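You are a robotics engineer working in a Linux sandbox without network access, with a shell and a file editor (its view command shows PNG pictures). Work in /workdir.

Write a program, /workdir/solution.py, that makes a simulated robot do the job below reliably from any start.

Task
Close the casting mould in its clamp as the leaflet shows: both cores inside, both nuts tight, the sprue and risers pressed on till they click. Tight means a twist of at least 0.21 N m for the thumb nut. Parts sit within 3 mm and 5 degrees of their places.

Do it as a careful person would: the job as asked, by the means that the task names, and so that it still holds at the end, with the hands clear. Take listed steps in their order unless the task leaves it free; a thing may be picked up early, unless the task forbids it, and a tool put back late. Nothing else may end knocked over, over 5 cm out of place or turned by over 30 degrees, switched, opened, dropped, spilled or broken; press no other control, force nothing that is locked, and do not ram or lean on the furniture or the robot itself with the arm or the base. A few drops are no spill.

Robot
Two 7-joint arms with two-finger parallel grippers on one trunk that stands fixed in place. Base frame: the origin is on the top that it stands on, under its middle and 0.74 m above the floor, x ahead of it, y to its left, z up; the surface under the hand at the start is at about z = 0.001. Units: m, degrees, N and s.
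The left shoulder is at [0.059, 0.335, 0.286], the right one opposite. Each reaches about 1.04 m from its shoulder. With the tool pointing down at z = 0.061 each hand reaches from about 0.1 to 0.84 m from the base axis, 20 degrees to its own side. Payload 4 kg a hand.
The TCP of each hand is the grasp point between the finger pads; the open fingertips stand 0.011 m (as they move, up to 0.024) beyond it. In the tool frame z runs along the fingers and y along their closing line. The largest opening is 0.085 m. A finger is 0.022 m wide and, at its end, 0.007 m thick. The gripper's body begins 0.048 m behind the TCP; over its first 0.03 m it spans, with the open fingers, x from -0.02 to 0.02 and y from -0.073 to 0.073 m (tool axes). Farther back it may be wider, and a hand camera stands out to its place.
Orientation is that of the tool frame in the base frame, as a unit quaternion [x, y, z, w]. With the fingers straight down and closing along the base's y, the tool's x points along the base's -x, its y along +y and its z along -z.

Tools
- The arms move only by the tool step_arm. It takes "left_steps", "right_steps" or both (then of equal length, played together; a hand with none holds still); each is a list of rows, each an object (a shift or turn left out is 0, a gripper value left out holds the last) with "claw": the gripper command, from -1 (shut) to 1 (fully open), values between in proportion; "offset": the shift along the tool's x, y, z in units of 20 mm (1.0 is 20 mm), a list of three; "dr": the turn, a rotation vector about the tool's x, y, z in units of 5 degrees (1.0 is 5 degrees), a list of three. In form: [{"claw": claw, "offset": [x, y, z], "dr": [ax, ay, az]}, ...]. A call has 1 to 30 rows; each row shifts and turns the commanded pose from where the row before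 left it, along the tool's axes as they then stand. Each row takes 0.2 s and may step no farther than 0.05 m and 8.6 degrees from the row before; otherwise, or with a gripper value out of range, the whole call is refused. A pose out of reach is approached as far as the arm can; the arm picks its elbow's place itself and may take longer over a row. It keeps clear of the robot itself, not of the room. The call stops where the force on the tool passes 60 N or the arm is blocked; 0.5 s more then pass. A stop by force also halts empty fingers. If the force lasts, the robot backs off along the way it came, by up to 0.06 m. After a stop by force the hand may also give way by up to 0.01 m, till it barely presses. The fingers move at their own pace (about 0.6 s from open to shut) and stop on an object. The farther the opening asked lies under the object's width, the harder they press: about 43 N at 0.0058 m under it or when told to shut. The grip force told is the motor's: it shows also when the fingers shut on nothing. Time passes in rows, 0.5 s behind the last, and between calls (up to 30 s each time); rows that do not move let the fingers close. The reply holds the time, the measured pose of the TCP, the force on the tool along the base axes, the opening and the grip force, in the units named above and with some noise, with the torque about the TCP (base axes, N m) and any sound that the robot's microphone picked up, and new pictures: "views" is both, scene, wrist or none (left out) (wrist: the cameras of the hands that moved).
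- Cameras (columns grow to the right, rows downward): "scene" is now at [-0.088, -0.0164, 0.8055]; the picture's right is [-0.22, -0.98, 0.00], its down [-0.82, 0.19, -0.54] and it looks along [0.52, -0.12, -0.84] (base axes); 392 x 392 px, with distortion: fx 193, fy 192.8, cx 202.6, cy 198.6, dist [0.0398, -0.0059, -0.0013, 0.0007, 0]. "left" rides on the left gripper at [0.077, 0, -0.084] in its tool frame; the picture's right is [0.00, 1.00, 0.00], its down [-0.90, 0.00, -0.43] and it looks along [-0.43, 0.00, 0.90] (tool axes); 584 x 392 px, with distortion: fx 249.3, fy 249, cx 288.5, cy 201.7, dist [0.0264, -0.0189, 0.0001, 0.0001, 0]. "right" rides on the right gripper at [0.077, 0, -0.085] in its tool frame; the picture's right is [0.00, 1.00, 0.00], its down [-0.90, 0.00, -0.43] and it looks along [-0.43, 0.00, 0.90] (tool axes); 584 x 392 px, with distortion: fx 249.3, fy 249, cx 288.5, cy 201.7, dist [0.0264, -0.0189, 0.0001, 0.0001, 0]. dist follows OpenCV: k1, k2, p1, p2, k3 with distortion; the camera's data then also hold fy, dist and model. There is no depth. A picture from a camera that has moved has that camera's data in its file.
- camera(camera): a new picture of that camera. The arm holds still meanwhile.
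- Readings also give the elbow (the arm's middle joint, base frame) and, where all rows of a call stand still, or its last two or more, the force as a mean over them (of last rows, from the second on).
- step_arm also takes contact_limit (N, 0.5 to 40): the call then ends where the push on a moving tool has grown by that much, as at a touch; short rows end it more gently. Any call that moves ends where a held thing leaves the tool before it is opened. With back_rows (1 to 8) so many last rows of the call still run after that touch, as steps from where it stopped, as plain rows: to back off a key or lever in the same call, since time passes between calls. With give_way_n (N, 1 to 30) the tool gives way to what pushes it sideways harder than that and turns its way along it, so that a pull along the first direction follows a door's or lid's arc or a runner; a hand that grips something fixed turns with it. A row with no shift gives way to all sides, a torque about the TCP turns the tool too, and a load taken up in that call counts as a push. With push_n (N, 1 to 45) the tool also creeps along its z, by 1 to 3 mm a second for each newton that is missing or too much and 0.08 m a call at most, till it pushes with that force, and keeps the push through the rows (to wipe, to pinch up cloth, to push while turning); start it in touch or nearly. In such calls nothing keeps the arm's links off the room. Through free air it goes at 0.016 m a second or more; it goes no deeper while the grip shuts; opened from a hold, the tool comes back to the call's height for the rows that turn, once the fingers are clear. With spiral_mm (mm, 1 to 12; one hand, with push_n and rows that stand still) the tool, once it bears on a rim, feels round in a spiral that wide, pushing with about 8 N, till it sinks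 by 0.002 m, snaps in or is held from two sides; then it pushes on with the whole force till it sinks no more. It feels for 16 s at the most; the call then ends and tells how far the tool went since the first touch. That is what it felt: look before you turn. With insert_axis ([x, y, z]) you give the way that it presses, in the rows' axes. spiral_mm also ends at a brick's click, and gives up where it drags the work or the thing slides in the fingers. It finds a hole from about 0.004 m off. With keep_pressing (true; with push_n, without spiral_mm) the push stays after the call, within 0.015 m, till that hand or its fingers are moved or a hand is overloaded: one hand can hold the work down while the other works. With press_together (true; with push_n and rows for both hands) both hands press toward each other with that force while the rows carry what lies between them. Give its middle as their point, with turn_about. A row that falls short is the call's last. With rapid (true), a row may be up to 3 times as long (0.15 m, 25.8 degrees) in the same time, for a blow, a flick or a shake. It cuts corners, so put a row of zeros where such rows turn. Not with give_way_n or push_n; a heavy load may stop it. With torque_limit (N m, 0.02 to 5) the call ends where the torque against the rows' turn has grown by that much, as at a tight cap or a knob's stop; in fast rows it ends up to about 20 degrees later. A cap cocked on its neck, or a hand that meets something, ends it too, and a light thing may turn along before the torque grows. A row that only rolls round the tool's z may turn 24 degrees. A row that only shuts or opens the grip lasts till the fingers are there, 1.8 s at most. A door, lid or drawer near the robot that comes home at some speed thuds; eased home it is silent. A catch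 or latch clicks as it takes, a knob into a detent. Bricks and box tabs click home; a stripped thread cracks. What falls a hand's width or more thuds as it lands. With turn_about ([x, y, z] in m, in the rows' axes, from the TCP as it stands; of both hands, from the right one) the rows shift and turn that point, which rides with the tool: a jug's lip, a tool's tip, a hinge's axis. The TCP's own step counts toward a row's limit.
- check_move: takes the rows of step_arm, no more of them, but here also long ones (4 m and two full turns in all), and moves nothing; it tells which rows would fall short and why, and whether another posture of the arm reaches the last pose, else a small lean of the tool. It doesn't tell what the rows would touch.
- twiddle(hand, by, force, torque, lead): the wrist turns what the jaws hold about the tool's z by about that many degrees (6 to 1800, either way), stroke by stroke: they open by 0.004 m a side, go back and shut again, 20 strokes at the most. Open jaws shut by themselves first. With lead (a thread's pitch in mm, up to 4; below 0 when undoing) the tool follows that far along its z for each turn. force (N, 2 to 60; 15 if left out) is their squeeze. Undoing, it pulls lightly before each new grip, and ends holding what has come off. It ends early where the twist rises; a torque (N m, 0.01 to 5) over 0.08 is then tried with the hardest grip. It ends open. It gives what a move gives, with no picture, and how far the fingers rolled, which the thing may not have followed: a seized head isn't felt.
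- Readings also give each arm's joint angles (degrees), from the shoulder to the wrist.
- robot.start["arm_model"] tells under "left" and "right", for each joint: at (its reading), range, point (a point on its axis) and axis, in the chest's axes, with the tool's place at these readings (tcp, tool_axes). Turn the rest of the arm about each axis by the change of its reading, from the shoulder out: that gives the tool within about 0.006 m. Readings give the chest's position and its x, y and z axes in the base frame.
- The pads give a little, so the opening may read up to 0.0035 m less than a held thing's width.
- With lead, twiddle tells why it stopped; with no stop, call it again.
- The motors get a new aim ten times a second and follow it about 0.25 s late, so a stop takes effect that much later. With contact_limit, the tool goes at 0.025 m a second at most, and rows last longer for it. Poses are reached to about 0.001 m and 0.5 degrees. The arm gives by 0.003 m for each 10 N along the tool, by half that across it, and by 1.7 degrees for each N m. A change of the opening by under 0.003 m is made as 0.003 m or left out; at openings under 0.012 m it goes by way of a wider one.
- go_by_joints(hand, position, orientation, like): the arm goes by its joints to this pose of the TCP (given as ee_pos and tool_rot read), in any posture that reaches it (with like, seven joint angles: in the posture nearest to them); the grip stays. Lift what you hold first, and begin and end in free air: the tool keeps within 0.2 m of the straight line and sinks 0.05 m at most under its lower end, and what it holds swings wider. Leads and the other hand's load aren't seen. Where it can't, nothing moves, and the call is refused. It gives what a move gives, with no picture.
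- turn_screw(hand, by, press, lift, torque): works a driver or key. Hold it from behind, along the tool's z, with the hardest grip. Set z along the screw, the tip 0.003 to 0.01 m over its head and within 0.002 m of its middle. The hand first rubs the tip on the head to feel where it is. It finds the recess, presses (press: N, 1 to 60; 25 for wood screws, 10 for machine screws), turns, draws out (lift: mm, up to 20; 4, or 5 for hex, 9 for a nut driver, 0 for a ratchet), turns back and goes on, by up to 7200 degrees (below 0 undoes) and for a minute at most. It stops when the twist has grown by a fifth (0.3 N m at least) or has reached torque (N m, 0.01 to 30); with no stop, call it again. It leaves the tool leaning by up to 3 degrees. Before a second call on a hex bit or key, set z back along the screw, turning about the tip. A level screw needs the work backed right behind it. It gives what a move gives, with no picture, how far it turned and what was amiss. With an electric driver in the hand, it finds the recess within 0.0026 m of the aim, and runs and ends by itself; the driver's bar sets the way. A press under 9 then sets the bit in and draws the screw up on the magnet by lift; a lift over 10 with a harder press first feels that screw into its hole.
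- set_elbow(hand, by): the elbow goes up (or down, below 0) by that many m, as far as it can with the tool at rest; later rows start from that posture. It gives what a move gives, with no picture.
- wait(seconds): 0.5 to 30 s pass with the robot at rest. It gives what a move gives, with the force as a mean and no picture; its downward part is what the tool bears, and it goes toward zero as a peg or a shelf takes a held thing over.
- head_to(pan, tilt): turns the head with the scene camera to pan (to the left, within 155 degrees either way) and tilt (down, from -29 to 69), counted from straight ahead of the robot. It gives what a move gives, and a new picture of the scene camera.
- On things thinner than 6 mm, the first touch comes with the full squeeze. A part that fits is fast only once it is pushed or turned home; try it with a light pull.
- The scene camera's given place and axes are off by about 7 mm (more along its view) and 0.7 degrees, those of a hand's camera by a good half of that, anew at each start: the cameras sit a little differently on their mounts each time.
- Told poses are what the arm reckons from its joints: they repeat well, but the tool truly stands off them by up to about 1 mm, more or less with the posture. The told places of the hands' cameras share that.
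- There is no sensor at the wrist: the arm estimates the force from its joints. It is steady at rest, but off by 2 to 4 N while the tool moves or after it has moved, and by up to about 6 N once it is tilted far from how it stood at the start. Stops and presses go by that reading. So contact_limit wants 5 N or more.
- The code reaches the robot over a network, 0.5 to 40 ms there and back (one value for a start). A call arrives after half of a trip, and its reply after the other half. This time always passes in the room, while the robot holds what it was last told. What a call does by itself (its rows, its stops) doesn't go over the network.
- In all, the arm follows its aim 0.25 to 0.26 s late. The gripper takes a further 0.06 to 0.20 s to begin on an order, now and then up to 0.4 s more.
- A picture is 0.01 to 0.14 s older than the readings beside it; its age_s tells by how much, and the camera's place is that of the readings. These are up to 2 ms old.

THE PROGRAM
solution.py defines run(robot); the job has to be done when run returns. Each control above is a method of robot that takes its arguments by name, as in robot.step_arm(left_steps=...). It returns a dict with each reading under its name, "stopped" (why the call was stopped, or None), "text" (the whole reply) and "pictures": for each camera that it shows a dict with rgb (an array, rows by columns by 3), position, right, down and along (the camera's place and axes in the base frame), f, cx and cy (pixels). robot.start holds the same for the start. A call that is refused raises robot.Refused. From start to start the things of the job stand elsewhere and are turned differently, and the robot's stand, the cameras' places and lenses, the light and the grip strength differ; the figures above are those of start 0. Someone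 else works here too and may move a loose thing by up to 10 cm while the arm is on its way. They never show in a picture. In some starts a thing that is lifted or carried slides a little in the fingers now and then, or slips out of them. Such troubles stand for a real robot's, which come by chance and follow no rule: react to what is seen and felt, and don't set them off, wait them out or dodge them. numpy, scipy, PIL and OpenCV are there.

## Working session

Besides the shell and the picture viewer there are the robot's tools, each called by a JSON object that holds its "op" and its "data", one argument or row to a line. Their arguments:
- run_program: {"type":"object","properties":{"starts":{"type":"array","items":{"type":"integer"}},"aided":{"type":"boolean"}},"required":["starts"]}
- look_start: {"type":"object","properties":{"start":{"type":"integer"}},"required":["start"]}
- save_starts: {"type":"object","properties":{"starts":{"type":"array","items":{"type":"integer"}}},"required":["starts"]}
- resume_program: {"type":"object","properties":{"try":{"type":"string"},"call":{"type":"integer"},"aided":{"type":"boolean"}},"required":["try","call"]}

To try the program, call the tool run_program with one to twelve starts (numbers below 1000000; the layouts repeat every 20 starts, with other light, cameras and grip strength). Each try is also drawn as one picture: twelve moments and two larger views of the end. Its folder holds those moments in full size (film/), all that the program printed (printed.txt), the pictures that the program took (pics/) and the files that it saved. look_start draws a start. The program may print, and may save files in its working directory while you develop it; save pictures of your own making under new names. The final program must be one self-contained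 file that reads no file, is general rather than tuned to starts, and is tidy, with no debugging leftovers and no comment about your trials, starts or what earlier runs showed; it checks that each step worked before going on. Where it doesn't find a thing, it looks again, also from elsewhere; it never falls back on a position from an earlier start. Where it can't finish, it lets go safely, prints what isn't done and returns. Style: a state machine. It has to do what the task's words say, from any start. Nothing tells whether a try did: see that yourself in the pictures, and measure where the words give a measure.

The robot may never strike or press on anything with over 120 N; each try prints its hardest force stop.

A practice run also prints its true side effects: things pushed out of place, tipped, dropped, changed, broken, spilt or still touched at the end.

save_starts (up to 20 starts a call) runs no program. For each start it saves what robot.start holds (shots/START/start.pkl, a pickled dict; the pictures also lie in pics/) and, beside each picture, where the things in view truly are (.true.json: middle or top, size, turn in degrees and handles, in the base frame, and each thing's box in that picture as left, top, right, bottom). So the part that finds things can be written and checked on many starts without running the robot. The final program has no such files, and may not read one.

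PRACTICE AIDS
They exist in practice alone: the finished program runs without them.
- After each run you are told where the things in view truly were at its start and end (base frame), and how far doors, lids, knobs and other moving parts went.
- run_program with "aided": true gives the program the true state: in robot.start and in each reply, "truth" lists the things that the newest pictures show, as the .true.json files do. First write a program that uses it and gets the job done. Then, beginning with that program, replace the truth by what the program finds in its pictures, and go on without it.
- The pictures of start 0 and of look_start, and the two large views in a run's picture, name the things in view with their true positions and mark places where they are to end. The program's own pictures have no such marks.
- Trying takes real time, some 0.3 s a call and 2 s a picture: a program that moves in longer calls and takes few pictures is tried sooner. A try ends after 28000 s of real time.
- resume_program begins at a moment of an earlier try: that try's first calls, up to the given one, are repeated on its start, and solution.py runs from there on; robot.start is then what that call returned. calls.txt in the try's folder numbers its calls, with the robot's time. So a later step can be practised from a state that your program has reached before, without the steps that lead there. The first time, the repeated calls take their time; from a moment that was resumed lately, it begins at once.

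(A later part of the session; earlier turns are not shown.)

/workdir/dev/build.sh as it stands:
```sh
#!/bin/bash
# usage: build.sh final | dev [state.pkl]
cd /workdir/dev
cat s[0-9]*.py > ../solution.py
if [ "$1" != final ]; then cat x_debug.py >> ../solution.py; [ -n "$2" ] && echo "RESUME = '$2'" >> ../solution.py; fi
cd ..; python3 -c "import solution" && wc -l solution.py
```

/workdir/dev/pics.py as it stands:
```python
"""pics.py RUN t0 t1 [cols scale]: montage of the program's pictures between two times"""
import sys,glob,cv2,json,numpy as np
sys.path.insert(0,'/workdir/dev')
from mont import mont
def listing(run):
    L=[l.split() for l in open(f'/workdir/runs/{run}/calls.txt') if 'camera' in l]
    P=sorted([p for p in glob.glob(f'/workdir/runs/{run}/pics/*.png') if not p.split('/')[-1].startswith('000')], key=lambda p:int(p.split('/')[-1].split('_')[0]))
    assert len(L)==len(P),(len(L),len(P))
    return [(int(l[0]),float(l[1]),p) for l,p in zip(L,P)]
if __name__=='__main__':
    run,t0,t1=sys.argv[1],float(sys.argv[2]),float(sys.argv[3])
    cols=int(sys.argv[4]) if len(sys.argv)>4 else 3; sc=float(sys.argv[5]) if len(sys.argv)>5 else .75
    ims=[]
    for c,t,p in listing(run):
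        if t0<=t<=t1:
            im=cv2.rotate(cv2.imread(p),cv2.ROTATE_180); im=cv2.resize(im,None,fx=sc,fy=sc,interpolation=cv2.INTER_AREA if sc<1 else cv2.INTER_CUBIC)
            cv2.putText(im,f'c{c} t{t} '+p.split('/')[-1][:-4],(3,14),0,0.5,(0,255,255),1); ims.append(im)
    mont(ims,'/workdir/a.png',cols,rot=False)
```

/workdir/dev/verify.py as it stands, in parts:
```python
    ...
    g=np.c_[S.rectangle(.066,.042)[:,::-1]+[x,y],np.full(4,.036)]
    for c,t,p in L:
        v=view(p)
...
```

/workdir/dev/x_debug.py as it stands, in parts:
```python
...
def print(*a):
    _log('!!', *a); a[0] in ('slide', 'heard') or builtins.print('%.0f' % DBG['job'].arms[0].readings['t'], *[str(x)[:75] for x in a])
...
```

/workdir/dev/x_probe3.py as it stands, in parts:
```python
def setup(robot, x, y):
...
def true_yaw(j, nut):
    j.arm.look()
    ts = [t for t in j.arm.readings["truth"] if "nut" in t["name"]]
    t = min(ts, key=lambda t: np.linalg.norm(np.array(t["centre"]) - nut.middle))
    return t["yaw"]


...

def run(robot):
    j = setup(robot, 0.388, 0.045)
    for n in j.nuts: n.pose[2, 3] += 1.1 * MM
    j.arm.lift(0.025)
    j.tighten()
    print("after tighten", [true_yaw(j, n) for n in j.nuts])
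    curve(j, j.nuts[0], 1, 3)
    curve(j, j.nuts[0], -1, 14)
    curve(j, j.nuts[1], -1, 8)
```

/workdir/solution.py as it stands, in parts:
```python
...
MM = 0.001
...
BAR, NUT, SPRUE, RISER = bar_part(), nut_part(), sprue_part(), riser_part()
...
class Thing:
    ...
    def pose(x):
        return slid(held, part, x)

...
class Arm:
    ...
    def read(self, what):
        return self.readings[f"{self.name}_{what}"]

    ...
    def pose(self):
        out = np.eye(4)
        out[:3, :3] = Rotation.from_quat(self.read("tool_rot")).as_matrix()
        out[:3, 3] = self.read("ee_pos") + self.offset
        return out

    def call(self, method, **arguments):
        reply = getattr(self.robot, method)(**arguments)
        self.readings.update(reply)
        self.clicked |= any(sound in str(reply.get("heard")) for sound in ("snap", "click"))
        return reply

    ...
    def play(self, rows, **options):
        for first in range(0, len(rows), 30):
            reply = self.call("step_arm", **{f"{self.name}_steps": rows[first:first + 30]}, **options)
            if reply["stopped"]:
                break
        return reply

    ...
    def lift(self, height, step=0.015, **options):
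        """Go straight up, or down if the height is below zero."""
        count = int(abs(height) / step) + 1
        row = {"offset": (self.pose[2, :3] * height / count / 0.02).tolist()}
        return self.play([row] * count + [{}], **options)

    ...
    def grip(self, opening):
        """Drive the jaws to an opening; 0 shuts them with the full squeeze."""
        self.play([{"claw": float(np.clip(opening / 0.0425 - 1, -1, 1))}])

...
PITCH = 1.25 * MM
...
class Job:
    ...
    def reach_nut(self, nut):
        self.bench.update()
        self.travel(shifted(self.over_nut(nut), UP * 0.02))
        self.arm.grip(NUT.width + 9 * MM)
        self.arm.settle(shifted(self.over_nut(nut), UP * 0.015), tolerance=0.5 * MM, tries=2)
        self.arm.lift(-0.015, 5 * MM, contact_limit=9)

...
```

{"op": "resume_program", "data": {
  "try": "045_start98",
  "call": 346,
  "aided": true
}}

```text
start 98: the program ran to its end; ended at 990 s after 394 calls; force stops 0; side effects: none; picture: runs/052_start98/film.png
truly, at the start (base frame, m): lower mould half middle [0.417, 0.163, 0.014], turned 180.0 degrees; window core middle [0.51, 0.029, 0.014], turned -63.0 degrees; window core middle [0.51, -0.086, 0.014], turned 132.0 degrees; upper mould half middle [0.479, 0.251, 0.016], turned 157.0 degrees; clamp bar middle [0.217, -0.079, 0.011], turned -23.0 degrees; thumb nut middle [0.234, 0.15, 0.01], turned -121.0 degrees; vent riser middle [0.278, 0.081, 0.009], turned -13.0 degrees; thumb nut middle [0.462, 0.026, 0.01], turned 42.0 degrees; vent riser middle [0.516, 0.172, 0.009], turned -125.0 degrees; pouring sprue middle [0.354, -0.157, 0.017], turned 60.0 degrees; sluice gate middle [0.348, -0.276, 0.022], turned -94.0 degrees; loft floor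 middle [0.443, -0.296, 0.019], turned -87.0 degrees; model railway signal middle [0.493, 0.399, 0.028], turned -90.0 degrees; short stone wall middle [0.278, -0.251, 0.026], turned 0.0 degrees; model coal wagon middle [0.418, 0.375, 0.016], turned -94.0 degrees; model lamp post middle [0.493, 0.485, 0.027], turned -90.0 degrees
truly, at the end (base frame, m): lower mould half middle [0.388, 0.045, 0.024], turned -90.0 degrees; upper mould half middle [0.388, 0.045, 0.046], turned 90.0 degrees; clamp bar middle [0.388, 0.046, 0.069], turned -90.0 degrees; thumb nut middle [0.388, -0.013, 0.078], turned -120.0 degrees; vent riser middle [0.278, 0.081, 0.009], turned -13.0 degrees; thumb nut middle [0.388, 0.103, 0.078], turned -17.0 degrees; vent riser middle [0.516, 0.172, 0.009], turned -125.0 degrees; pouring sprue middle [0.354, -0.157, 0.017], turned 60.0 degrees; mould leaflet middle [0.642, 0.045, 0.133], turned -90.0 degrees; short stone wall middle [0.278, -0.251, 0.026], turned 0.0 degrees; sluice gate middle [0.348, -0.276, 0.022], turned -94.0 degrees; loft floor middle [0.443, -0.296, 0.019], turned -87.0 degrees; short stone wall middle [0.278, -0.301, 0.026], turned 0.0 degrees; model steam engine middle [0.418, 0.475, 0.022], turned -85.0 degrees; long brick parapet middle [0.308, 0.42, 0.011], turned -89.0 degrees; long brick parapet middle [0.35, 0.42, 0.011], turned -90.0 degrees
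after tighten [-60.0, -180.0]
sign 1 start -60 base 0.14 sd 0.05 op 0.0280 F 49 grip-turn 0 [hand -9 nut 0 T 0.49 sd 0.15] [hand -20 nut 0 T 0.27 sd 0.09] [hand -30 nut 0 T 0.07 sd 0.18]
sign -1 start -60 base 0.05 sd 0.04 op 0.0280 F 48 grip-turn 0 [hand 9 nut 1 T 0.02 sd 0.28] [hand 18 nut 8 T -0.53 sd 0.14] [hand 29 nut 12 T -0.71 sd 0.11] [hand 39 nut 15 T -0.47 sd 0.12] [hand 49 nut 16 T -0.24 sd 0.06] [hand 60 nut 16 T 0.00 sd 0.08] [hand 69 nut 16 T 0.01 sd 0.21] [hand 79 nut 20 T -0.67 sd 0.15] [hand 89 nut 24 T -0.51 sd 0.11] [hand 99 nut 26 T -0.35 sd 0.11] [hand 109 nut 28 T -0.15 sd 0.12] [hand 120 nut 28 T 0.09 sd 0.14] [hand 129 nut 29 T -0.29 sd 0.36] [hand 139 nut 37 T -0.56 sd 0.25]
sign -1 start -177 base 0.10 sd 0.06 op 0.0288 F 49 grip-turn 0 [hand 10 nut 5 T -0.03 sd 0.10] [hand 20 nut 6 T -0.01 sd 0.08] [hand 29 nut 6 T 0.03 sd 0.19] [hand 39 nut 10 T -0.67 sd 0.20] [hand 50 nut 17 T -0.50 sd 0.30] [hand 59 nut 28 T -0.12 sd 0.09] [hand 70 nut 47 T -0.11 sd 0.06] [hand 79 nut 57 T -0.11 sd 0.09]
```

```bash
cd /workdir; dev/build.sh final; cmp solution.py bak/solution_045.py && echo restored
```

```text
1964 solution.py
restored
```

```bash
cd /workdir; python3 - <<'E'
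s=open('dev/x_probe3.py').read()
s=s[:s.index('def run(robot)')]+'''def run(robot):
    j = setup(robot, 0.388, 0.045); a = j.arm
    for n in j.nuts: n.pose[2, 3] += 1.1 * MM
    a.lift(0.025)
    last = [true_yaw(j, n) for n in j.nuts]; total = [0, 0]
    for tq in (0.21, 0.21, 0.21, 0.3, 0.3, 0.45, 0.45, 0.7):
        for k, nut in enumerate(j.nuts):
            j.reach_nut(nut); a.play([{"dr": [0, 0, 4]}] * 4)
            r = a.call("twiddle", hand=a.name, by=250 if total[k] == 0 else 180, torque=tq, lead=1.25)
            a.grip(NUT.width + 9 * MM); a.lift(0.025)
            y = true_yaw(j, nut); d = (last[k] - y + 20) % 360 - 20; total[k] += d; last[k] = y
            nut.pose[2, 3] = max(0.070, nut.pose[2, 3] - d / 360 * PITCH)
        print(tq, total, sum(total), [l[:40] for l in r["text"].split("\\n") if l.startswith("stopped")])
'''
open('dev/x_probe4.py','w').write(s)
E
cat dev/s[0-9]*.py dev/x_probe4.py > solution.py; python3 -c "import solution"
```

```text
(no output)
```

{"op": "resume_program", "data": {
  "try": "045_start98",
  "call": 346,
  "aided": true
}}

```text
start 98: the program ran to its end; ended at 1046 s after 154 calls; force stops 0; side effects: none; picture: runs/053_start98/film.png
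truly, at the start (base frame, m): lower mould half middle [0.417, 0.163, 0.014], turned 180.0 degrees; window core middle [0.51, 0.029, 0.014], turned -63.0 degrees; window core middle [0.51, -0.086, 0.014], turned 132.0 degrees; upper mould half middle [0.479, 0.251, 0.016], turned 157.0 degrees; clamp bar middle [0.217, -0.079, 0.011], turned -23.0 degrees; thumb nut middle [0.234, 0.15, 0.01], turned -121.0 degrees; vent riser middle [0.278, 0.081, 0.009], turned -13.0 degrees; thumb nut middle [0.462, 0.026, 0.01], turned 42.0 degrees; vent riser middle [0.516, 0.172, 0.009], turned -125.0 degrees; pouring sprue middle [0.354, -0.157, 0.017], turned 60.0 degrees; sluice gate middle [0.348, -0.276, 0.022], turned -94.0 degrees; loft floor middle [0.443, -0.296, 0.019], turned -87.0 degrees; model railway signal middle [0.493, 0.399, 0.028], turned -90.0 degrees; short stone wall middle [0.278, -0.251, 0.026], turned 0.0 degrees; model coal wagon middle [0.418, 0.375, 0.016], turned -94.0 degrees; model lamp post middle [0.493, 0.485, 0.027], turned -90.0 degrees
truly, at the end (base frame, m): lower mould half middle [0.388, 0.045, 0.024], turned -90.0 degrees; upper mould half middle [0.388, 0.045, 0.046], turned 90.0 degrees; clamp bar middle [0.388, 0.046, 0.069], turned -90.0 degrees; thumb nut middle [0.388, -0.013, 0.078], turned -154.0 degrees; vent riser middle [0.278, 0.081, 0.009], turned -13.0 degrees; thumb nut middle [0.388, 0.103, 0.078], turned -12.0 degrees; vent riser middle [0.516, 0.172, 0.009], turned -125.0 degrees; pouring sprue middle [0.354, -0.157, 0.017], turned 60.0 degrees; mould leaflet middle [0.642, 0.045, 0.133], turned -90.0 degrees; short stone wall middle [0.278, -0.251, 0.026], turned 0.0 degrees; sluice gate middle [0.348, -0.276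, 0.022], turned -94.0 degrees; loft floor middle [0.443, -0.296, 0.019], turned -87.0 degrees; short stone wall middle [0.278, -0.301, 0.026], turned 0.0 degrees; model steam engine middle [0.418, 0.475, 0.022], turned -85.0 degrees; long brick parapet middle [0.308, 0.42, 0.011], turned -89.0 degrees; long brick parapet middle [0.35, 0.42, 0.011], turned -90.0 degrees
0.21 [207.0, 186.0] 393.0 ['stopped: the twist at the wrist rose to ']
0.21 [209.0, 185.0] 394.0 ['stopped: the twist at the wrist rose to ']
0.21 [213.0, 183.0] 396.0 ['stopped: the twist at the wrist rose to ']
0.3 [215.0, 193.0] 408.0 ['stopped: the twist at the wrist rose to ']
0.3 [218.0, 193.0] 411.0 ['stopped: the twist at the wrist rose to ']
0.45 [218.0, 207.0] 425.0 ['stopped: the twist at the wrist rose to ']
0.45 [217.0, 218.0] 435.0 ['stopped: the twist at the wrist rose to ']
0.7 [222.0, 221.0] 443.0 ['stopped: the twist at the wrist rose to ']
```

```bash
cd /workdir; dev/build.sh final; cmp solution.py bak/solution_045.py && echo restored
```

```text
1964 solution.py
restored
```

{"op": "run_program", "data": {
  "starts": [100,101,102,103,104,105,106,107,108,109,110,111]
}}

```text
start 100: the program ran to its end; ended at 976 s after 568 calls; force stops 0; side effects: none; picture: runs/054_start100/film.png
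truly, at the start (base frame, m): lower mould half middle [0.232, 0.109, 0.014], turned -102.0 degrees; window core middle [0.329, 0.09, 0.014], turned -66.0 degrees; window core middle [0.284, -0.008, 0.014], turned -108.0 degrees; upper mould half middle [0.375, 0.165, 0.016], turned 159.0 degrees; clamp bar middle [0.216, -0.109, 0.011], turned 13.0 degrees; thumb nut middle [0.235, -0.205, 0.01], turned 119.0 degrees; vent riser middle [0.224, 0.021, 0.009], turned -132.0 degrees; thumb nut middle [0.433, -0.127, 0.01], turned -89.0 degrees; vent riser middle [0.419, -0.052, 0.009], turned 176.0 degrees; pouring sprue middle [0.383, -0.233, 0.017], turned -103.0 degrees; model coal wagon middle [0.368, 0.325, 0.016], turned -94.0 degrees; model railway signal middle [0.443, 0.349, 0.028], turned -90.0 degrees; mould leaflet middle [0.592, -0.005, 0.133], turned -90.0 degrees; long brick parapet middle [0.3, 0.37, 0.011], turned -90.0 degrees; model steam engine middle [0.368, 0.425, 0.022], turned -85.0 degrees; long brick parapet middle [0.258, 0.37, 0.011], turned -89.0 degrees
truly, at the end (base frame, m): lower mould half middle [0.338, -0.005, 0.024], turned -90.0 degrees; upper mould half middle [0.337, -0.005, 0.046], turned -90.0 degrees; clamp bar middle [0.337, -0.005, 0.069], turned 90.0 degrees; thumb nut middle [0.338, 0.053, 0.078], turned 9.0 degrees; vent riser middle [0.337, -0.032, 0.087], turned -112.0 degrees; thumb nut middle [0.338, -0.063, 0.078], turned -166.0 degrees; vent riser middle [0.337, 0.022, 0.087], turned -110.0 degrees; pouring sprue middle [0.337, -0.005, 0.09], turned -46.0 degrees; model poplar tree middle [0.333, -0.461, 0.039], turned -85.0 degrees; stone window wall middle [0.248, -0.441, 0.026], turned -92.0 degrees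; scenic mill base middle [0.323, -0.631, 0.027], turned -90.0 degrees; scenic river base middle [0.343, 0.635, 0.01], turned -90.0 degrees; model steam engine middle [0.368, 0.425, 0.022], turned -85.0 degrees; millstone middle [0.203, -0.561, 0.008], turned -90.0 degrees; viaduct deck middle [0.213, 0.635, 0.013], turned -90.0 degrees; stone door wall middle [0.198, -0.441, 0.026], turned -88.0 degrees
The mould is closed.

start 101: the program ran to its end; ended at 1052 s after 600 calls; force stops 0; side effects: none; picture: runs/054_start101/film.png
truly, at the start (base frame, m): lower mould half middle [0.184, 0.303, 0.014], turned 150.0 degrees; window core middle [0.211, -0.089, 0.014], turned -98.0 degrees; upper mould half middle [0.35, 0.23, 0.016], turned -102.0 degrees; clamp bar middle [0.111, -0.091, 0.011], turned 91.0 degrees; thumb nut middle [0.176, 0.168, 0.01], turned -152.0 degrees; vent riser middle [0.373, 0.095, 0.009], turned 42.0 degrees; thumb nut middle [0.161, 0.038, 0.01], turned -46.0 degrees; vent riser middle [0.373, -0.043, 0.009], turned 37.0 degrees; pouring sprue middle [0.308, -0.085, 0.017], turned 162.0 degrees; model railway signal middle [0.393, 0.449, 0.028], turned -90.0 degrees; model coal wagon middle [0.318, 0.425, 0.016], turned -94.0 degrees; model lamp post middle [0.393, 0.535, 0.027], turned -90.0 degrees; mould leaflet middle [0.548, 0.108, 0.133], turned -89.0 degrees; model steam engine middle [0.318, 0.525, 0.022], turned -85.0 degrees; long brick parapet middle [0.25, 0.47, 0.011], turned -90.0 degrees; loft floor middle [0.343, -0.246, 0.019], turned -87.0 degrees
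truly, at the end (base frame, m): lower mould half middle [0.288, 0.095, 0.024], turned -90.0 degrees; upper mould half middle [0.287, 0.096, 0.046], turned -90.0 degrees; clamp bar middle [0.287, 0.095, 0.069], turned 90.0 degrees; thumb nut middle [0.288, 0.037, 0.078], turned 144.0 degrees; vent riser middle [0.287, 0.068, 0.087], turned -129.0 degrees; thumb nut middle [0.288, 0.153, 0.078], turned -85.0 degrees; vent riser middle [0.287, 0.122, 0.087], turned 22.0 degrees; pouring sprue middle [0.287, 0.095, 0.09], turned 11.0 degrees; model steam engine middle [0.318, 0.525, 0.022], turned -85.0 degrees; scenic mill base middle [0.273, -0.531, 0.027], turned -90.0 degrees; model lamp post middle [0.393, 0.535, 0.027], turned -90.0 degrees; watermill leaflet middle [0.542, -0.531, 0.133], turned -90.0 degrees; long brick parapet middle [0.25, 0.47, 0.011], turned -90.0 degrees; model coal wagon middle [0.318, 0.425, 0.016], turned -94.0 degrees; model railway signal middle [0.393, 0.449, 0.028], turned -90.0 degrees; long brick parapet middle [0.208, 0.47, 0.011], turned -89.0 degrees
The mould is closed.

start 102: the program ran to its end; ended at 1226 s after 738 calls; force stops 0; side effects: none; picture: runs/054_start102/film.png
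truly, at the start (base frame, m): lower mould half middle [0.177, 0.153, 0.014], turned 145.0 degrees; window core middle [0.389, 0.003, 0.014], turned 31.0 degrees; window core middle [0.262, 0.137, 0.014], turned -111.0 degrees; upper mould half middle [0.374, 0.16, 0.016], turned -79.0 degrees; clamp bar middle [0.22, -0.178, 0.011], turned 159.0 degrees; thumb nut middle [0.366, -0.173, 0.01], turned -128.0 degrees; vent riser middle [0.278, -0.084, 0.009], turned -77.0 degrees; thumb nut middle [0.455, -0.157, 0.01], turned -153.0 degrees; vent riser middle [0.44, -0.065, 0.009], turned 2.0 degrees; pouring sprue middle [0.225, -0.031, 0.017], turned -21.0 degrees; sluice gate middle [0.298, -0.326, 0.022], turned -94.0 degrees; loft floor middle [0.393, -0.346, 0.019], turned -87.0 degrees; mould leaflet middle [0.596, -0.009, 0.133], turned -91.0 degrees; short stone wall middle [0.228, -0.301, 0.026], turned 0.0 degrees; model coal wagon middle [0.368, 0.325, 0.016], turned -94.0 degrees; model railway signal middle [0.443, 0.349, 0.028], turned -90.0 degrees
truly, at the end (base frame, m): lower mould half middle [0.338, -0.005, 0.024], turned 90.0 degrees; upper mould half middle [0.338, -0.005, 0.046], turned -90.0 degrees; clamp bar middle [0.337, -0.005, 0.069], turned 90.0 degrees; thumb nut middle [0.338, -0.063, 0.078], turned 140.0 degrees; vent riser middle [0.337, -0.032, 0.087], turned -67.0 degrees; thumb nut middle [0.338, 0.053, 0.078], turned 154.0 degrees; vent riser middle [0.337, 0.022, 0.087], turned -70.0 degrees; pouring sprue middle [0.337, -0.005, 0.09], turned -39.0 degrees; model poplar tree middle [0.333, -0.461, 0.039], turned -85.0 degrees; stone window wall middle [0.248, -0.441, 0.026], turned -92.0 degrees; scenic mill base middle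 [0.323, -0.631, 0.027], turned -90.0 degrees; scenic river base middle [0.343, 0.635, 0.01], turned -90.0 degrees; model steam engine middle [0.368, 0.425, 0.022], turned -85.0 degrees; millstone middle [0.203, -0.561, 0.008], turned -90.0 degrees; stone door wall middle [0.198, -0.441, 0.026], turned -88.0 degrees; viaduct deck middle [0.213, 0.635, 0.013], turned -90.0 degrees
The mould is closed.

start 103: the program ran to its end; ended at 1012 s after 577 calls; force stops 0; side effects: none; picture: runs/054_start103/film.png
truly, at the start (base frame, m): lower mould half middle [0.233, 0.102, 0.014], turned 128.0 degrees; window core middle [0.422, -0.043, 0.014], turned -68.0 degrees; upper mould half middle [0.399, 0.151, 0.016], turned 28.0 degrees; clamp bar middle [0.246, -0.13, 0.011], turned -101.0 degrees; thumb nut middle [0.165, -0.22, 0.01], turned 99.0 degrees; vent riser middle [0.325, -0.141, 0.009], turned -24.0 degrees; thumb nut middle [0.263, 0.02, 0.01], turned -71.0 degrees; vent riser middle [0.306, 0.088, 0.009], turned 173.0 degrees; pouring sprue middle [0.381, -0.149, 0.017], turned -98.0 degrees; loft floor middle [0.393, -0.346, 0.019], turned -87.0 degrees; mould leaflet middle [0.592, -0.005, 0.133], turned -90.0 degrees; sluice gate middle [0.298, -0.326, 0.022], turned -94.0 degrees; model poplar tree middle [0.333, -0.461, 0.039], turned -85.0 degrees; short stone wall middle [0.228, -0.301, 0.026], turned 0.0 degrees; short stone wall middle [0.228, -0.351, 0.026], turned 0.0 degrees; model coal wagon middle [0.368, 0.325, 0.016], turned -94.0 degrees
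truly, at the end (base frame, m): lower mould half middle [0.338, -0.005, 0.024], turned 90.0 degrees; upper mould half middle [0.338, -0.005, 0.046], turned 90.0 degrees; clamp bar middle [0.338, -0.006, 0.069], turned -90.0 degrees; thumb nut middle [0.338, -0.063, 0.078], turned 27.0 degrees; vent riser middle [0.338, 0.021, 0.087], turned -112.0 degrees; thumb nut middle [0.338, 0.053, 0.078], turned -161.0 degrees; vent riser middle [0.338, -0.033, 0.087], turned -113.0 degrees; pouring sprue middle [0.338, -0.006, 0.09], turned -52.0 degrees; model poplar tree middle [0.333, -0.461, 0.039], turned -85.0 degrees; stone window wall middle [0.248, -0.441, 0.026], turned -92.0 degrees; scenic mill base middle [0.323, -0.631, 0.027], turned -90.0 degrees; scenic river base middle [0.343, 0.635, 0.01], turned -90.0 degrees; model steam engine middle [0.368, 0.425, 0.022], turned -85.0 degrees; millstone middle [0.203, -0.561, 0.008], turned -90.0 degrees; stone door wall middle [0.198, -0.441, 0.026], turned -88.0 degrees; viaduct deck middle [0.213, 0.635, 0.013], turned -90.0 degrees
carry: the left arm fell short of its goal (stopped in row 23 (left hand): the held thing left the tool; the commanded pose is now the measured one)
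The mould is closed.

start 104: the program ran to its end; ended at 1068 s after 606 calls; force stops 0; side effects: none; picture: runs/054_start104/film.png
truly, at the start (base frame, m): lower mould half middle [0.142, 0.18, 0.014], turned -100.0 degrees; window core middle [0.229, -0.119, 0.014], turned -7.0 degrees; window core middle [0.345, -0.071, 0.014], turned -59.0 degrees; upper mould half middle [0.261, 0.252, 0.016], turned -49.0 degrees; clamp bar middle [0.171, -0.042, 0.011], turned 97.0 degrees; thumb nut middle [0.367, 0.198, 0.01], turned 138.0 degrees; vent riser middle [0.394, -0.057, 0.009], turned -48.0 degrees; thumb nut middle [0.278, -0.154, 0.01], turned 127.0 degrees; vent riser middle [0.229, 0.154, 0.009], turned 71.0 degrees; pouring sprue middle [0.189, 0.1, 0.017], turned -174.0 degrees; model railway signal middle [0.393, 0.399, 0.028], turned -90.0 degrees; mould leaflet middle [0.542, 0.045, 0.133], turned -90.0 degrees; model coal wagon middle [0.318, 0.375, 0.016], turned -94.0 degrees; model lamp post middle [0.393, 0.485, 0.027], turned -90.0 degrees; model steam engine middle [0.318, 0.475, 0.022], turned -85.0 degrees; sluice gate middle [0.248, -0.276, 0.022], turned -94.0 degrees
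truly, at the end (base frame, m): lower mould half middle [0.288, 0.045, 0.024], turned -90.0 degrees; upper mould half middle [0.288, 0.046, 0.046], turned -90.0 degrees; clamp bar middle [0.287, 0.046, 0.069], turned 90.0 degrees; thumb nut middle [0.288, -0.013, 0.078], turned 41.0 degrees; thumb nut middle [0.288, 0.103, 0.078], turned 81.0 degrees; vent riser middle [0.287, 0.019, 0.087], turned -61.0 degrees; pouring sprue middle [0.287, 0.046, 0.09], turned 30.0 degrees; model steam engine middle [0.318, 0.475, 0.022], turned -85.0 degrees; scenic mill base middle [0.273, -0.581, 0.027], turned -90.0 degrees; model poplar tree middle [0.283, -0.411, 0.039], turned -85.0 degrees; watermill leaflet middle [0.542, -0.581, 0.133], turned -90.0 degrees; model lamp post middle [0.393, 0.485, 0.027], turned -90.0 degrees; scenic river base middle [0.293, 0.685, 0.01], turned -90.0 degrees; long brick parapet middle [0.25, 0.42, 0.011], turned -90.0 degrees; viaduct leaflet middle [0.542, 0.685, 0.133], turned -90.0 degrees; long brick parapet middle [0.208, 0.42, 0.011], turned -89.0 degrees
The mould is closed.

start 105: the program ran to its end; ended at 951 s after 569 calls; force stops 0; side effects: none; picture: runs/054_start105/film.png
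truly, at the start (base frame, m): lower mould half middle [0.268, 0.222, 0.014], turned 21.0 degrees; window core middle [0.427, -0.105, 0.014], turned 65.0 degrees; window core middle [0.373, 0.17, 0.014], turned 116.0 degrees; upper mould half middle [0.462, 0.177, 0.016], turned -28.0 degrees; clamp bar middle [0.221, -0.05, 0.011], turned 179.0 degrees; thumb nut middle [0.473, 0.024, 0.01], turned -155.0 degrees; vent riser middle [0.263, -0.123, 0.009], turned -16.0 degrees; thumb nut middle [0.305, 0.035, 0.01], turned -21.0 degrees; vent riser middle [0.368, -0.128, 0.009], turned 100.0 degrees; pouring sprue middle [0.491, -0.122, 0.017], turned -18.0 degrees; model coal wagon middle [0.418, 0.375, 0.016], turned -94.0 degrees; model railway signal middle [0.493, 0.399, 0.028], turned -90.0 degrees; mould leaflet middle [0.642, 0.045, 0.133], turned -90.0 degrees; long brick parapet middle [0.35, 0.42, 0.011], turned -90.0 degrees; model steam engine middle [0.418, 0.475, 0.022], turned -85.0 degrees; model lamp post middle [0.493, 0.485, 0.027], turned -90.0 degrees
truly, at the end (base frame, m): lower mould half middle [0.388, 0.045, 0.024], turned 90.0 degrees; upper mould half middle [0.388, 0.045, 0.046], turned 90.0 degrees; clamp bar middle [0.387, 0.045, 0.069], turned -90.0 degrees; thumb nut middle [0.388, 0.103, 0.078], turned 161.0 degrees; vent riser middle [0.387, 0.018, 0.087], turned -98.0 degrees; thumb nut middle [0.388, -0.013, 0.078], turned -88.0 degrees; vent riser middle [0.387, 0.072, 0.087], turned -102.0 degrees; pouring sprue middle [0.387, 0.045, 0.09], turned 115.0 degrees; scenic mill base middle [0.373, -0.581, 0.027], turned -90.0 degrees; model poplar tree middle [0.383, -0.411, 0.039], turned -85.0 degrees; millstone middle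 [0.253, -0.511, 0.008], turned -90.0 degrees; model steam engine middle [0.418, 0.475, 0.022], turned -85.0 degrees; long brick parapet middle [0.308, 0.42, 0.011], turned -89.0 degrees; viaduct deck middle [0.263, 0.685, 0.013], turned -90.0 degrees; stone window wall middle [0.298, -0.391, 0.026], turned -92.0 degrees; long brick parapet middle [0.35, 0.42, 0.011], turned -90.0 degrees
The mould is closed.

start 106: the program ran to its end; ended at 1018 s after 595 calls; force stops 0; side effects: none; picture: runs/054_start106/film.png
truly, at the start (base frame, m): lower mould half middle [0.228, 0.096, 0.014], turned -58.0 degrees; window core middle [0.358, -0.244, 0.014], turned -147.0 degrees; window core middle [0.452, -0.134, 0.014], turned -126.0 degrees; upper mould half middle [0.341, 0.074, 0.016], turned -59.0 degrees; clamp bar middle [0.217, -0.188, 0.011], turned -79.0 degrees; thumb nut middle [0.41, -0.354, 0.008], turned -84.0 degrees; vent riser middle [0.237, -0.06, 0.009], turned -164.0 degrees; thumb nut middle [0.413, -0.087, 0.01], turned -32.0 degrees; vent riser middle [0.436, -0.203, 0.009], turned 145.0 degrees; pouring sprue middle [0.434, -0.006, 0.017], turned 106.0 degrees; loft floor middle [0.393, -0.446, 0.019], turned -87.0 degrees; model poplar tree middle [0.333, -0.561, 0.039], turned -85.0 degrees; watermill leaflet middle [0.592, -0.731, 0.133], turned -90.0 degrees; mould leaflet middle [0.601, -0.132, 0.133], turned -90.0 degrees; sluice gate middle [0.298, -0.426, 0.022], turned -94.0 degrees; stone window wall middle [0.248, -0.541, 0.026], turned -92.0 degrees
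truly, at the end (base frame, m): lower mould half middle [0.338, -0.105, 0.024], turned -90.0 degrees; upper mould half middle [0.337, -0.106, 0.046], turned -90.0 degrees; clamp bar middle [0.337, -0.105, 0.069], turned -90.0 degrees; thumb nut middle [0.338, -0.163, 0.078], turned -174.0 degrees; vent riser middle [0.337, -0.132, 0.087], turned -54.0 degrees; thumb nut middle [0.338, -0.047, 0.078], turned -177.0 degrees; vent riser middle [0.337, -0.078, 0.087], turned -102.0 degrees; pouring sprue middle [0.337, -0.105, 0.09], turned 21.0 degrees; model poplar tree middle [0.333, -0.561, 0.039], turned -85.0 degrees; stone window wall middle [0.248, -0.541, 0.026], turned -92.0 degrees; stone door wall middle [0.198, -0.541, 0.026], turned -88.0 degrees; scenic river base middle [0.343, 0.535, 0.01], turned -90.0 degrees; short stone wall middle [0.228, -0.451, 0.026], turned 0.0 degrees; sluice gate middle [0.298, -0.426, 0.022], turned -94.0 degrees; viaduct deck middle [0.213, 0.535, 0.013], turned -90.0 degrees; loft floor middle [0.393, -0.446, 0.019], turned -87.0 degrees
examine: the left arm fell short of its goal (None)
The mould is closed.

start 107: the program ran to its end; ended at 963 s after 576 calls; force stops 0; side effects: none; picture: runs/054_start107/film.png
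truly, at the start (base frame, m): lower mould half middle [0.294, 0.044, 0.014], turned -92.0 degrees; window core middle [0.435, -0.019, 0.014], turned -151.0 degrees; upper mould half middle [0.385, 0.143, 0.016], turned 167.0 degrees; clamp bar middle [0.215, -0.25, 0.011], turned 98.0 degrees; thumb nut middle [0.411, -0.136, 0.01], turned 88.0 degrees; vent riser middle [0.365, 0.056, 0.009], turned 92.0 degrees; thumb nut middle [0.354, -0.253, 0.01], turned 156.0 degrees; pouring sprue middle [0.286, -0.239, 0.017], turned -41.0 degrees; mould leaflet middle [0.6, -0.118, 0.133], turned -90.0 degrees; model coal wagon middle [0.368, 0.225, 0.016], turned -94.0 degrees; model railway signal middle [0.443, 0.249, 0.028], turned -90.0 degrees; loft floor middle [0.393, -0.446, 0.019], turned -87.0 degrees; model steam engine middle [0.368, 0.325, 0.022], turned -85.0 degrees; sluice gate middle [0.298, -0.426, 0.022], turned -94.0 degrees; model lamp post middle [0.443, 0.335, 0.027], turned -90.0 degrees; long brick parapet middle [0.3, 0.27, 0.011], turned -90.0 degrees
truly, at the end (base frame, m): lower mould half middle [0.338, -0.105, 0.024], turned -90.0 degrees; upper mould half middle [0.338, -0.105, 0.046], turned -90.0 degrees; clamp bar middle [0.337, -0.106, 0.069], turned 90.0 degrees; thumb nut middle [0.338, -0.047, 0.078], turned -27.0 degrees; vent riser middle [0.337, -0.079, 0.087], turned -97.0 degrees; thumb nut middle [0.338, -0.163, 0.078], turned 62.0 degrees; vent riser middle [0.337, -0.133, 0.087], turned -100.0 degrees; pouring sprue middle [0.337, -0.106, 0.09], turned -32.0 degrees; model poplar tree middle [0.333, -0.561, 0.039], turned -85.0 degrees; stone window wall middle [0.248, -0.541, 0.026], turned -92.0 degrees; stone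 door wall middle [0.198, -0.541, 0.026], turned -88.0 degrees; scenic river base middle [0.343, 0.535, 0.01], turned -90.0 degrees; short stone wall middle [0.228, -0.451, 0.026], turned 0.0 degrees; sluice gate middle [0.298, -0.426, 0.022], turned -94.0 degrees; viaduct deck middle [0.213, 0.535, 0.013], turned -90.0 degrees; loft floor middle [0.393, -0.446, 0.019], turned -87.0 degrees
The mould is closed.

start 108: the program ran to its end; ended at 1023 s after 590 calls; force stops 0; side effects: none; picture: runs/054_start108/film.png
truly, at the start (base frame, m): lower mould half middle [0.29, 0.128, 0.014], turned -30.0 degrees; window core middle [0.403, -0.241, 0.014], turned 66.0 degrees; window core middle [0.49, -0.112, 0.014], turned -54.0 degrees; upper mould half middle [0.444, 0.115, 0.016], turned 13.0 degrees; clamp bar middle [0.227, -0.167, 0.011], turned -7.0 degrees; thumb nut middle [0.463, 0.046, 0.01], turned -157.0 degrees; vent riser middle [0.489, -0.039, 0.009], turned 40.0 degrees; thumb nut middle [0.28, -0.084, 0.01], turned -174.0 degrees; vent riser middle [0.439, -0.075, 0.009], turned -122.0 degrees; pouring sprue middle [0.44, -0.18, 0.017], turned -176.0 degrees; mould leaflet middle [0.647, -0.011, 0.133], turned -89.0 degrees; loft floor middle [0.443, -0.396, 0.019], turned -87.0 degrees; sluice gate middle [0.348, -0.376, 0.022], turned -94.0 degrees; model coal wagon middle [0.418, 0.275, 0.016], turned -94.0 degrees; short stone wall middle [0.278, -0.351, 0.026], turned 0.0 degrees; model railway signal middle [0.493, 0.299, 0.028], turned -90.0 degrees
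truly, at the end (base frame, m): lower mould half middle [0.388, -0.055, 0.024], turned -90.0 degrees; upper mould half middle [0.388, -0.055, 0.046], turned 90.0 degrees; clamp bar middle [0.389, -0.056, 0.069], turned -90.0 degrees; thumb nut middle [0.388, -0.113, 0.078], turned 98.0 degrees; vent riser middle [0.389, -0.083, 0.087], turned -35.0 degrees; thumb nut middle [0.388, 0.003, 0.078], turned 106.0 degrees; vent riser middle [0.389, -0.029, 0.087], turned -36.0 degrees; pouring sprue middle [0.389, -0.056, 0.09], turned -36.0 degrees; model poplar tree middle [0.383, -0.511, 0.039], turned -85.0 degrees; stone window wall middle [0.298, -0.491, 0.026], turned -92.0 degrees; stone door wall middle [0.248, -0.491, 0.026], turned -88.0 degrees; viaduct deck middle [0.263, 0.585, 0.013], turned -90.0 degrees; millstone middle [0.253, -0.611, 0.008], turned -90.0 degrees; scenic river base middle [0.393, 0.585, 0.01], turned -90.0 degrees; short stone wall middle [0.278, -0.401, 0.026], turned 0.0 degrees; scenic mill base middle [0.373, -0.681, 0.027], turned -90.0 degrees
The mould is closed.

start 109: the program ran to its end; ended at 935 s after 552 calls; force stops 0; side effects: none; picture: runs/054_start109/film.png
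truly, at the start (base frame, m): lower mould half middle [0.22, 0.173, 0.014], turned -102.0 degrees; window core middle [0.301, 0.15, 0.014], turned -109.0 degrees; window core middle [0.431, -0.163, 0.014], turned 171.0 degrees; upper mould half middle [0.381, 0.2, 0.016], turned 145.0 degrees; clamp bar middle [0.24, -0.124, 0.011], turned -51.0 degrees; thumb nut middle [0.23, -0.003, 0.01], turned 129.0 degrees; vent riser middle [0.351, -0.171, 0.009], turned -59.0 degrees; thumb nut middle [0.416, -0.075, 0.01], turned 27.0 degrees; vent riser middle [0.287, 0.068, 0.009], turned 21.0 degrees; pouring sprue middle [0.487, 0.156, 0.017], turned 89.0 degrees; mould leaflet middle [0.647, 0.117, 0.133], turned -89.0 degrees; sluice gate middle [0.348, -0.276, 0.022], turned -94.0 degrees; loft floor middle [0.443, -0.296, 0.019], turned -87.0 degrees; short stone wall middle [0.278, -0.251, 0.026], turned 0.0 degrees; short stone wall middle [0.278, -0.301, 0.026], turned 0.0 degrees; model poplar tree middle [0.383, -0.411, 0.039], turned -85.0 degrees
truly, at the end (base frame, m): lower mould half middle [0.388, 0.045, 0.024], turned -90.0 degrees; upper mould half middle [0.388, 0.045, 0.046], turned 90.0 degrees; clamp bar middle [0.388, 0.045, 0.069], turned -90.0 degrees; thumb nut middle [0.388, 0.103, 0.078], turned 85.0 degrees; vent riser middle [0.388, 0.072, 0.087], turned -20.0 degrees; thumb nut middle [0.388, -0.013, 0.078], turned -40.0 degrees; vent riser middle [0.388, 0.018, 0.087], turned -98.0 degrees; pouring sprue middle [0.388, 0.045, 0.09], turned 16.0 degrees; scenic mill base middle [0.373, -0.581, 0.027], turned -90.0 degrees; millstone middle [0.253, -0.511, 0.008], turned -90.0 degrees; model poplar tree middle [0.383, -0.411, 0.039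], turned -85.0 degrees; model steam engine middle [0.418, 0.475, 0.022], turned -85.0 degrees; stone window wall middle [0.298, -0.391, 0.026], turned -92.0 degrees; long brick parapet middle [0.308, 0.42, 0.011], turned -89.0 degrees; viaduct deck middle [0.263, 0.685, 0.013], turned -90.0 degrees; long brick parapet middle [0.35, 0.42, 0.011], turned -90.0 degrees
The mould is closed.

start 110: the program ran to its end; ended at 1013 s after 570 calls; force stops 0; side effects: none; picture: runs/054_start110/film.png
truly, at the start (base frame, m): lower mould half middle [0.216, 0.171, 0.014], turned -7.0 degrees; window core middle [0.471, -0.129, 0.014], turned 42.0 degrees; window core middle [0.469, -0.092, 0.014], turned -15.0 degrees; upper mould half middle [0.449, 0.201, 0.016], turned 47.0 degrees; clamp bar middle [0.228, -0.209, 0.011], turned 166.0 degrees; thumb nut middle [0.501, 0.013, 0.01], turned 86.0 degrees; vent riser middle [0.224, -0.047, 0.009], turned 51.0 degrees; thumb nut middle [0.229, 0.1, 0.01], turned -76.0 degrees; vent riser middle [0.239, 0.037, 0.009], turned -46.0 degrees; pouring sprue middle [0.4, 0.098, 0.017], turned 163.0 degrees; loft floor middle [0.443, -0.346, 0.019], turned -87.0 degrees; sluice gate middle [0.348, -0.326, 0.022], turned -94.0 degrees; model coal wagon middle [0.418, 0.325, 0.016], turned -94.0 degrees; model railway signal middle [0.493, 0.349, 0.028], turned -90.0 degrees; short stone wall middle [0.278, -0.301, 0.026], turned 0.0 degrees; model poplar tree middle [0.383, -0.461, 0.039], turned -85.0 degrees
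truly, at the end (base frame, m): lower mould half middle [0.388, -0.005, 0.024], turned 90.0 degrees; upper mould half middle [0.388, -0.004, 0.046], turned 90.0 degrees; clamp bar middle [0.387, -0.006, 0.069], turned 90.0 degrees; thumb nut middle [0.388, 0.053, 0.078], turned -19.0 degrees; vent riser middle [0.387, -0.033, 0.087], turned -98.0 degrees; thumb nut middle [0.388, -0.063, 0.078], turned -153.0 degrees; vent riser middle [0.387, 0.021, 0.087], turned 112.0 degrees; pouring sprue middle [0.387, -0.006, 0.09], turned 43.0 degrees; model poplar tree middle [0.383, -0.461, 0.039], turned -85.0 degrees; stone window wall middle [0.298, -0.441, 0.026], turned -92.0 degrees; millstone middle [0.253, -0.561, 0.008], turned -90.0 degrees; stone door wall middle [0.248, -0.441, 0.026], turned -88.0 degrees; viaduct deck middle [0.263, 0.635, 0.013], turned -90.0 degrees; scenic mill base middle [0.373, -0.631, 0.027], turned -90.0 degrees; scenic river base middle [0.393, 0.635, 0.01], turned -90.0 degrees; model steam engine middle [0.418, 0.425, 0.022], turned -85.0 degrees
The mould is closed.

start 111: the program ran to its end; ended at 940 s after 549 calls; force stops 0; side effects: none; picture: runs/054_start111/film.png
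truly, at the start (base frame, m): lower mould half middle [0.213, 0.06, 0.014], turned -82.0 degrees; window core middle [0.466, -0.033, 0.014], turned 49.0 degrees; window core middle [0.509, 0.099, 0.014], turned 43.0 degrees; upper mould half middle [0.285, 0.262, 0.016], turned 158.0 degrees; clamp bar middle [0.211, -0.143, 0.011], turned 18.0 degrees; thumb nut middle [0.474, -0.136, 0.01], turned 37.0 degrees; vent riser middle [0.268, 0.174, 0.009], turned -130.0 degrees; thumb nut middle [0.483, 0.056, 0.01], turned -164.0 degrees; vent riser middle [0.321, -0.108, 0.009], turned 15.0 degrees; pouring sprue middle [0.296, 0.019, 0.017], turned -61.0 degrees; model coal wagon middle [0.418, 0.375, 0.016], turned -94.0 degrees; model railway signal middle [0.493, 0.399, 0.028], turned -90.0 degrees; long brick parapet middle [0.35, 0.42, 0.011], turned -90.0 degrees; model steam engine middle [0.418, 0.475, 0.022], turned -85.0 degrees; model lamp post middle [0.493, 0.485, 0.027], turned -90.0 degrees; sluice gate middle [0.348, -0.276, 0.022], turned -94.0 degrees
truly, at the end (base frame, m): lower mould half middle [0.388, 0.045, 0.024], turned -90.0 degrees; upper mould half middle [0.387, 0.046, 0.046], turned -90.0 degrees; clamp bar middle [0.387, 0.046, 0.069], turned 90.0 degrees; thumb nut middle [0.388, -0.013, 0.078], turned -35.0 degrees; vent riser middle [0.387, 0.019, 0.087], turned 20.0 degrees; thumb nut middle [0.388, 0.103, 0.078], turned 79.0 degrees; vent riser middle [0.387, 0.073, 0.087], turned -97.0 degrees; pouring sprue middle [0.387, 0.046, 0.09], turned -16.0 degrees; scenic mill base middle [0.373, -0.581, 0.027], turned -90.0 degrees; millstone middle [0.253, -0.511, 0.008], turned -90.0 degrees; model poplar tree middle [0.383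, -0.411, 0.039], turned -85.0 degrees; model steam engine middle [0.418, 0.475, 0.022], turned -85.0 degrees; stone window wall middle [0.298, -0.391, 0.026], turned -92.0 degrees; long brick parapet middle [0.308, 0.42, 0.011], turned -89.0 degrees; viaduct deck middle [0.263, 0.685, 0.013], turned -90.0 degrees; long brick parapet middle [0.35, 0.42, 0.011], turned -90.0 degrees
The mould is closed.
```

```bash
cd /workdir; python3 dev/verify.py 054 100:.338,-.005 101:.288,.095 102:.338,-.005 103:.338,-.005 104:.288,.045 105:.388,.045 106:.338,-.105 107:.338,-.105 108:.388,-.055 109:.388,.045 110:.388,-.005 111:.388,.045; cmp solution.py runs/054_start100/solution.py && cmp solution.py runs/045_start88/solution.py && echo "same file in both batches"; grep -nE "open\(|pickle|truth|DEV|import " solution.py; grep -n "print(" solution.py; grep -niE "#.*(trial|run [0-9]|start [0-9]|earlier run|debug|todo)" solution.py
```

```text
same file in both batches
6:from copy import copy
7:from dataclasses import dataclass, replace
8:from functools import cached_property, lru_cache
9:from itertools import product
11:import cv2
12:import numpy as np
13:from scipy.spatial.transform import Rotation
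1452:                print(f"{state.__name__}: {trouble}")
1960:        print("Not done: " + "; ".join(missing) if missing else "The mould is closed.")
```

View /workdir/a.png

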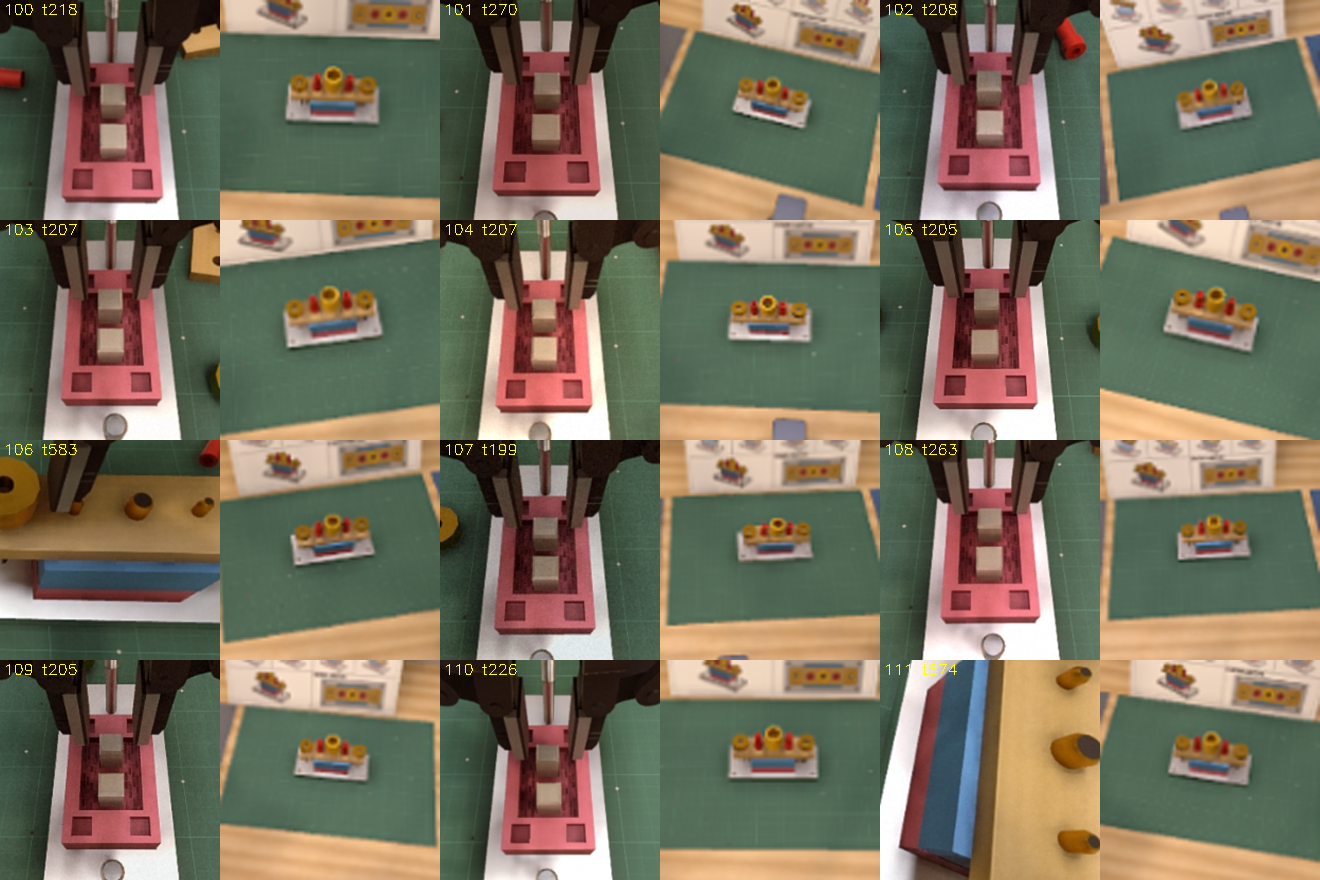

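```bash
cd /workdir; sed -i 's/for c,t,p in L:/for c,t,p in [l for l in L if l[1]<340]:/' dev/verify.py; python3 dev/verify.py 054 106:.338,-.105 111:.388,.045; grep -H . runs/045_start*/printed.txt runs/054_start*/printed.txt | grep -v "is closed" | cut -c1-130; cmp solution.py bak/solution_045.py && echo final
```

```text
runs/045_start91/printed.txt:approach: the core is no longer where it was
runs/045_start92/printed.txt:carry: the right arm fell short of its goal (stopped in row 5 (right hand): the held thing left the t
runs/045_start92/printed.txt:check: the upper mould half is not seen to be in its seat
runs/045_start92/printed.txt:carry: the left arm fell short of its goal (stopped in row 26 (left hand): the held thing left the to
runs/045_start96/printed.txt:approach: the core is no longer where it was
runs/045_start97/printed.txt:carry: the riser is not between the fingers
runs/045_start98/printed.txt:carry: the left arm fell short of its goal (stopped in row 6 (left hand): the held thing left the too
runs/054_start103/printed.txt:carry: the left arm fell short of its goal (stopped in row 23 (left hand): the held thing left the t
runs/054_start106/printed.txt:examine: the left arm fell short of its goal (None)
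final
```

View /workdir/a.png

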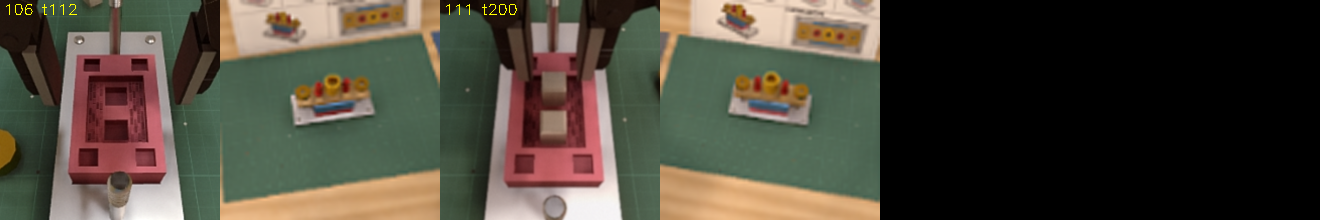

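```bash
cd /workdir; python3 dev/pics.py 054_start106 140 270 5 0.45
```

```text
(no output)
```

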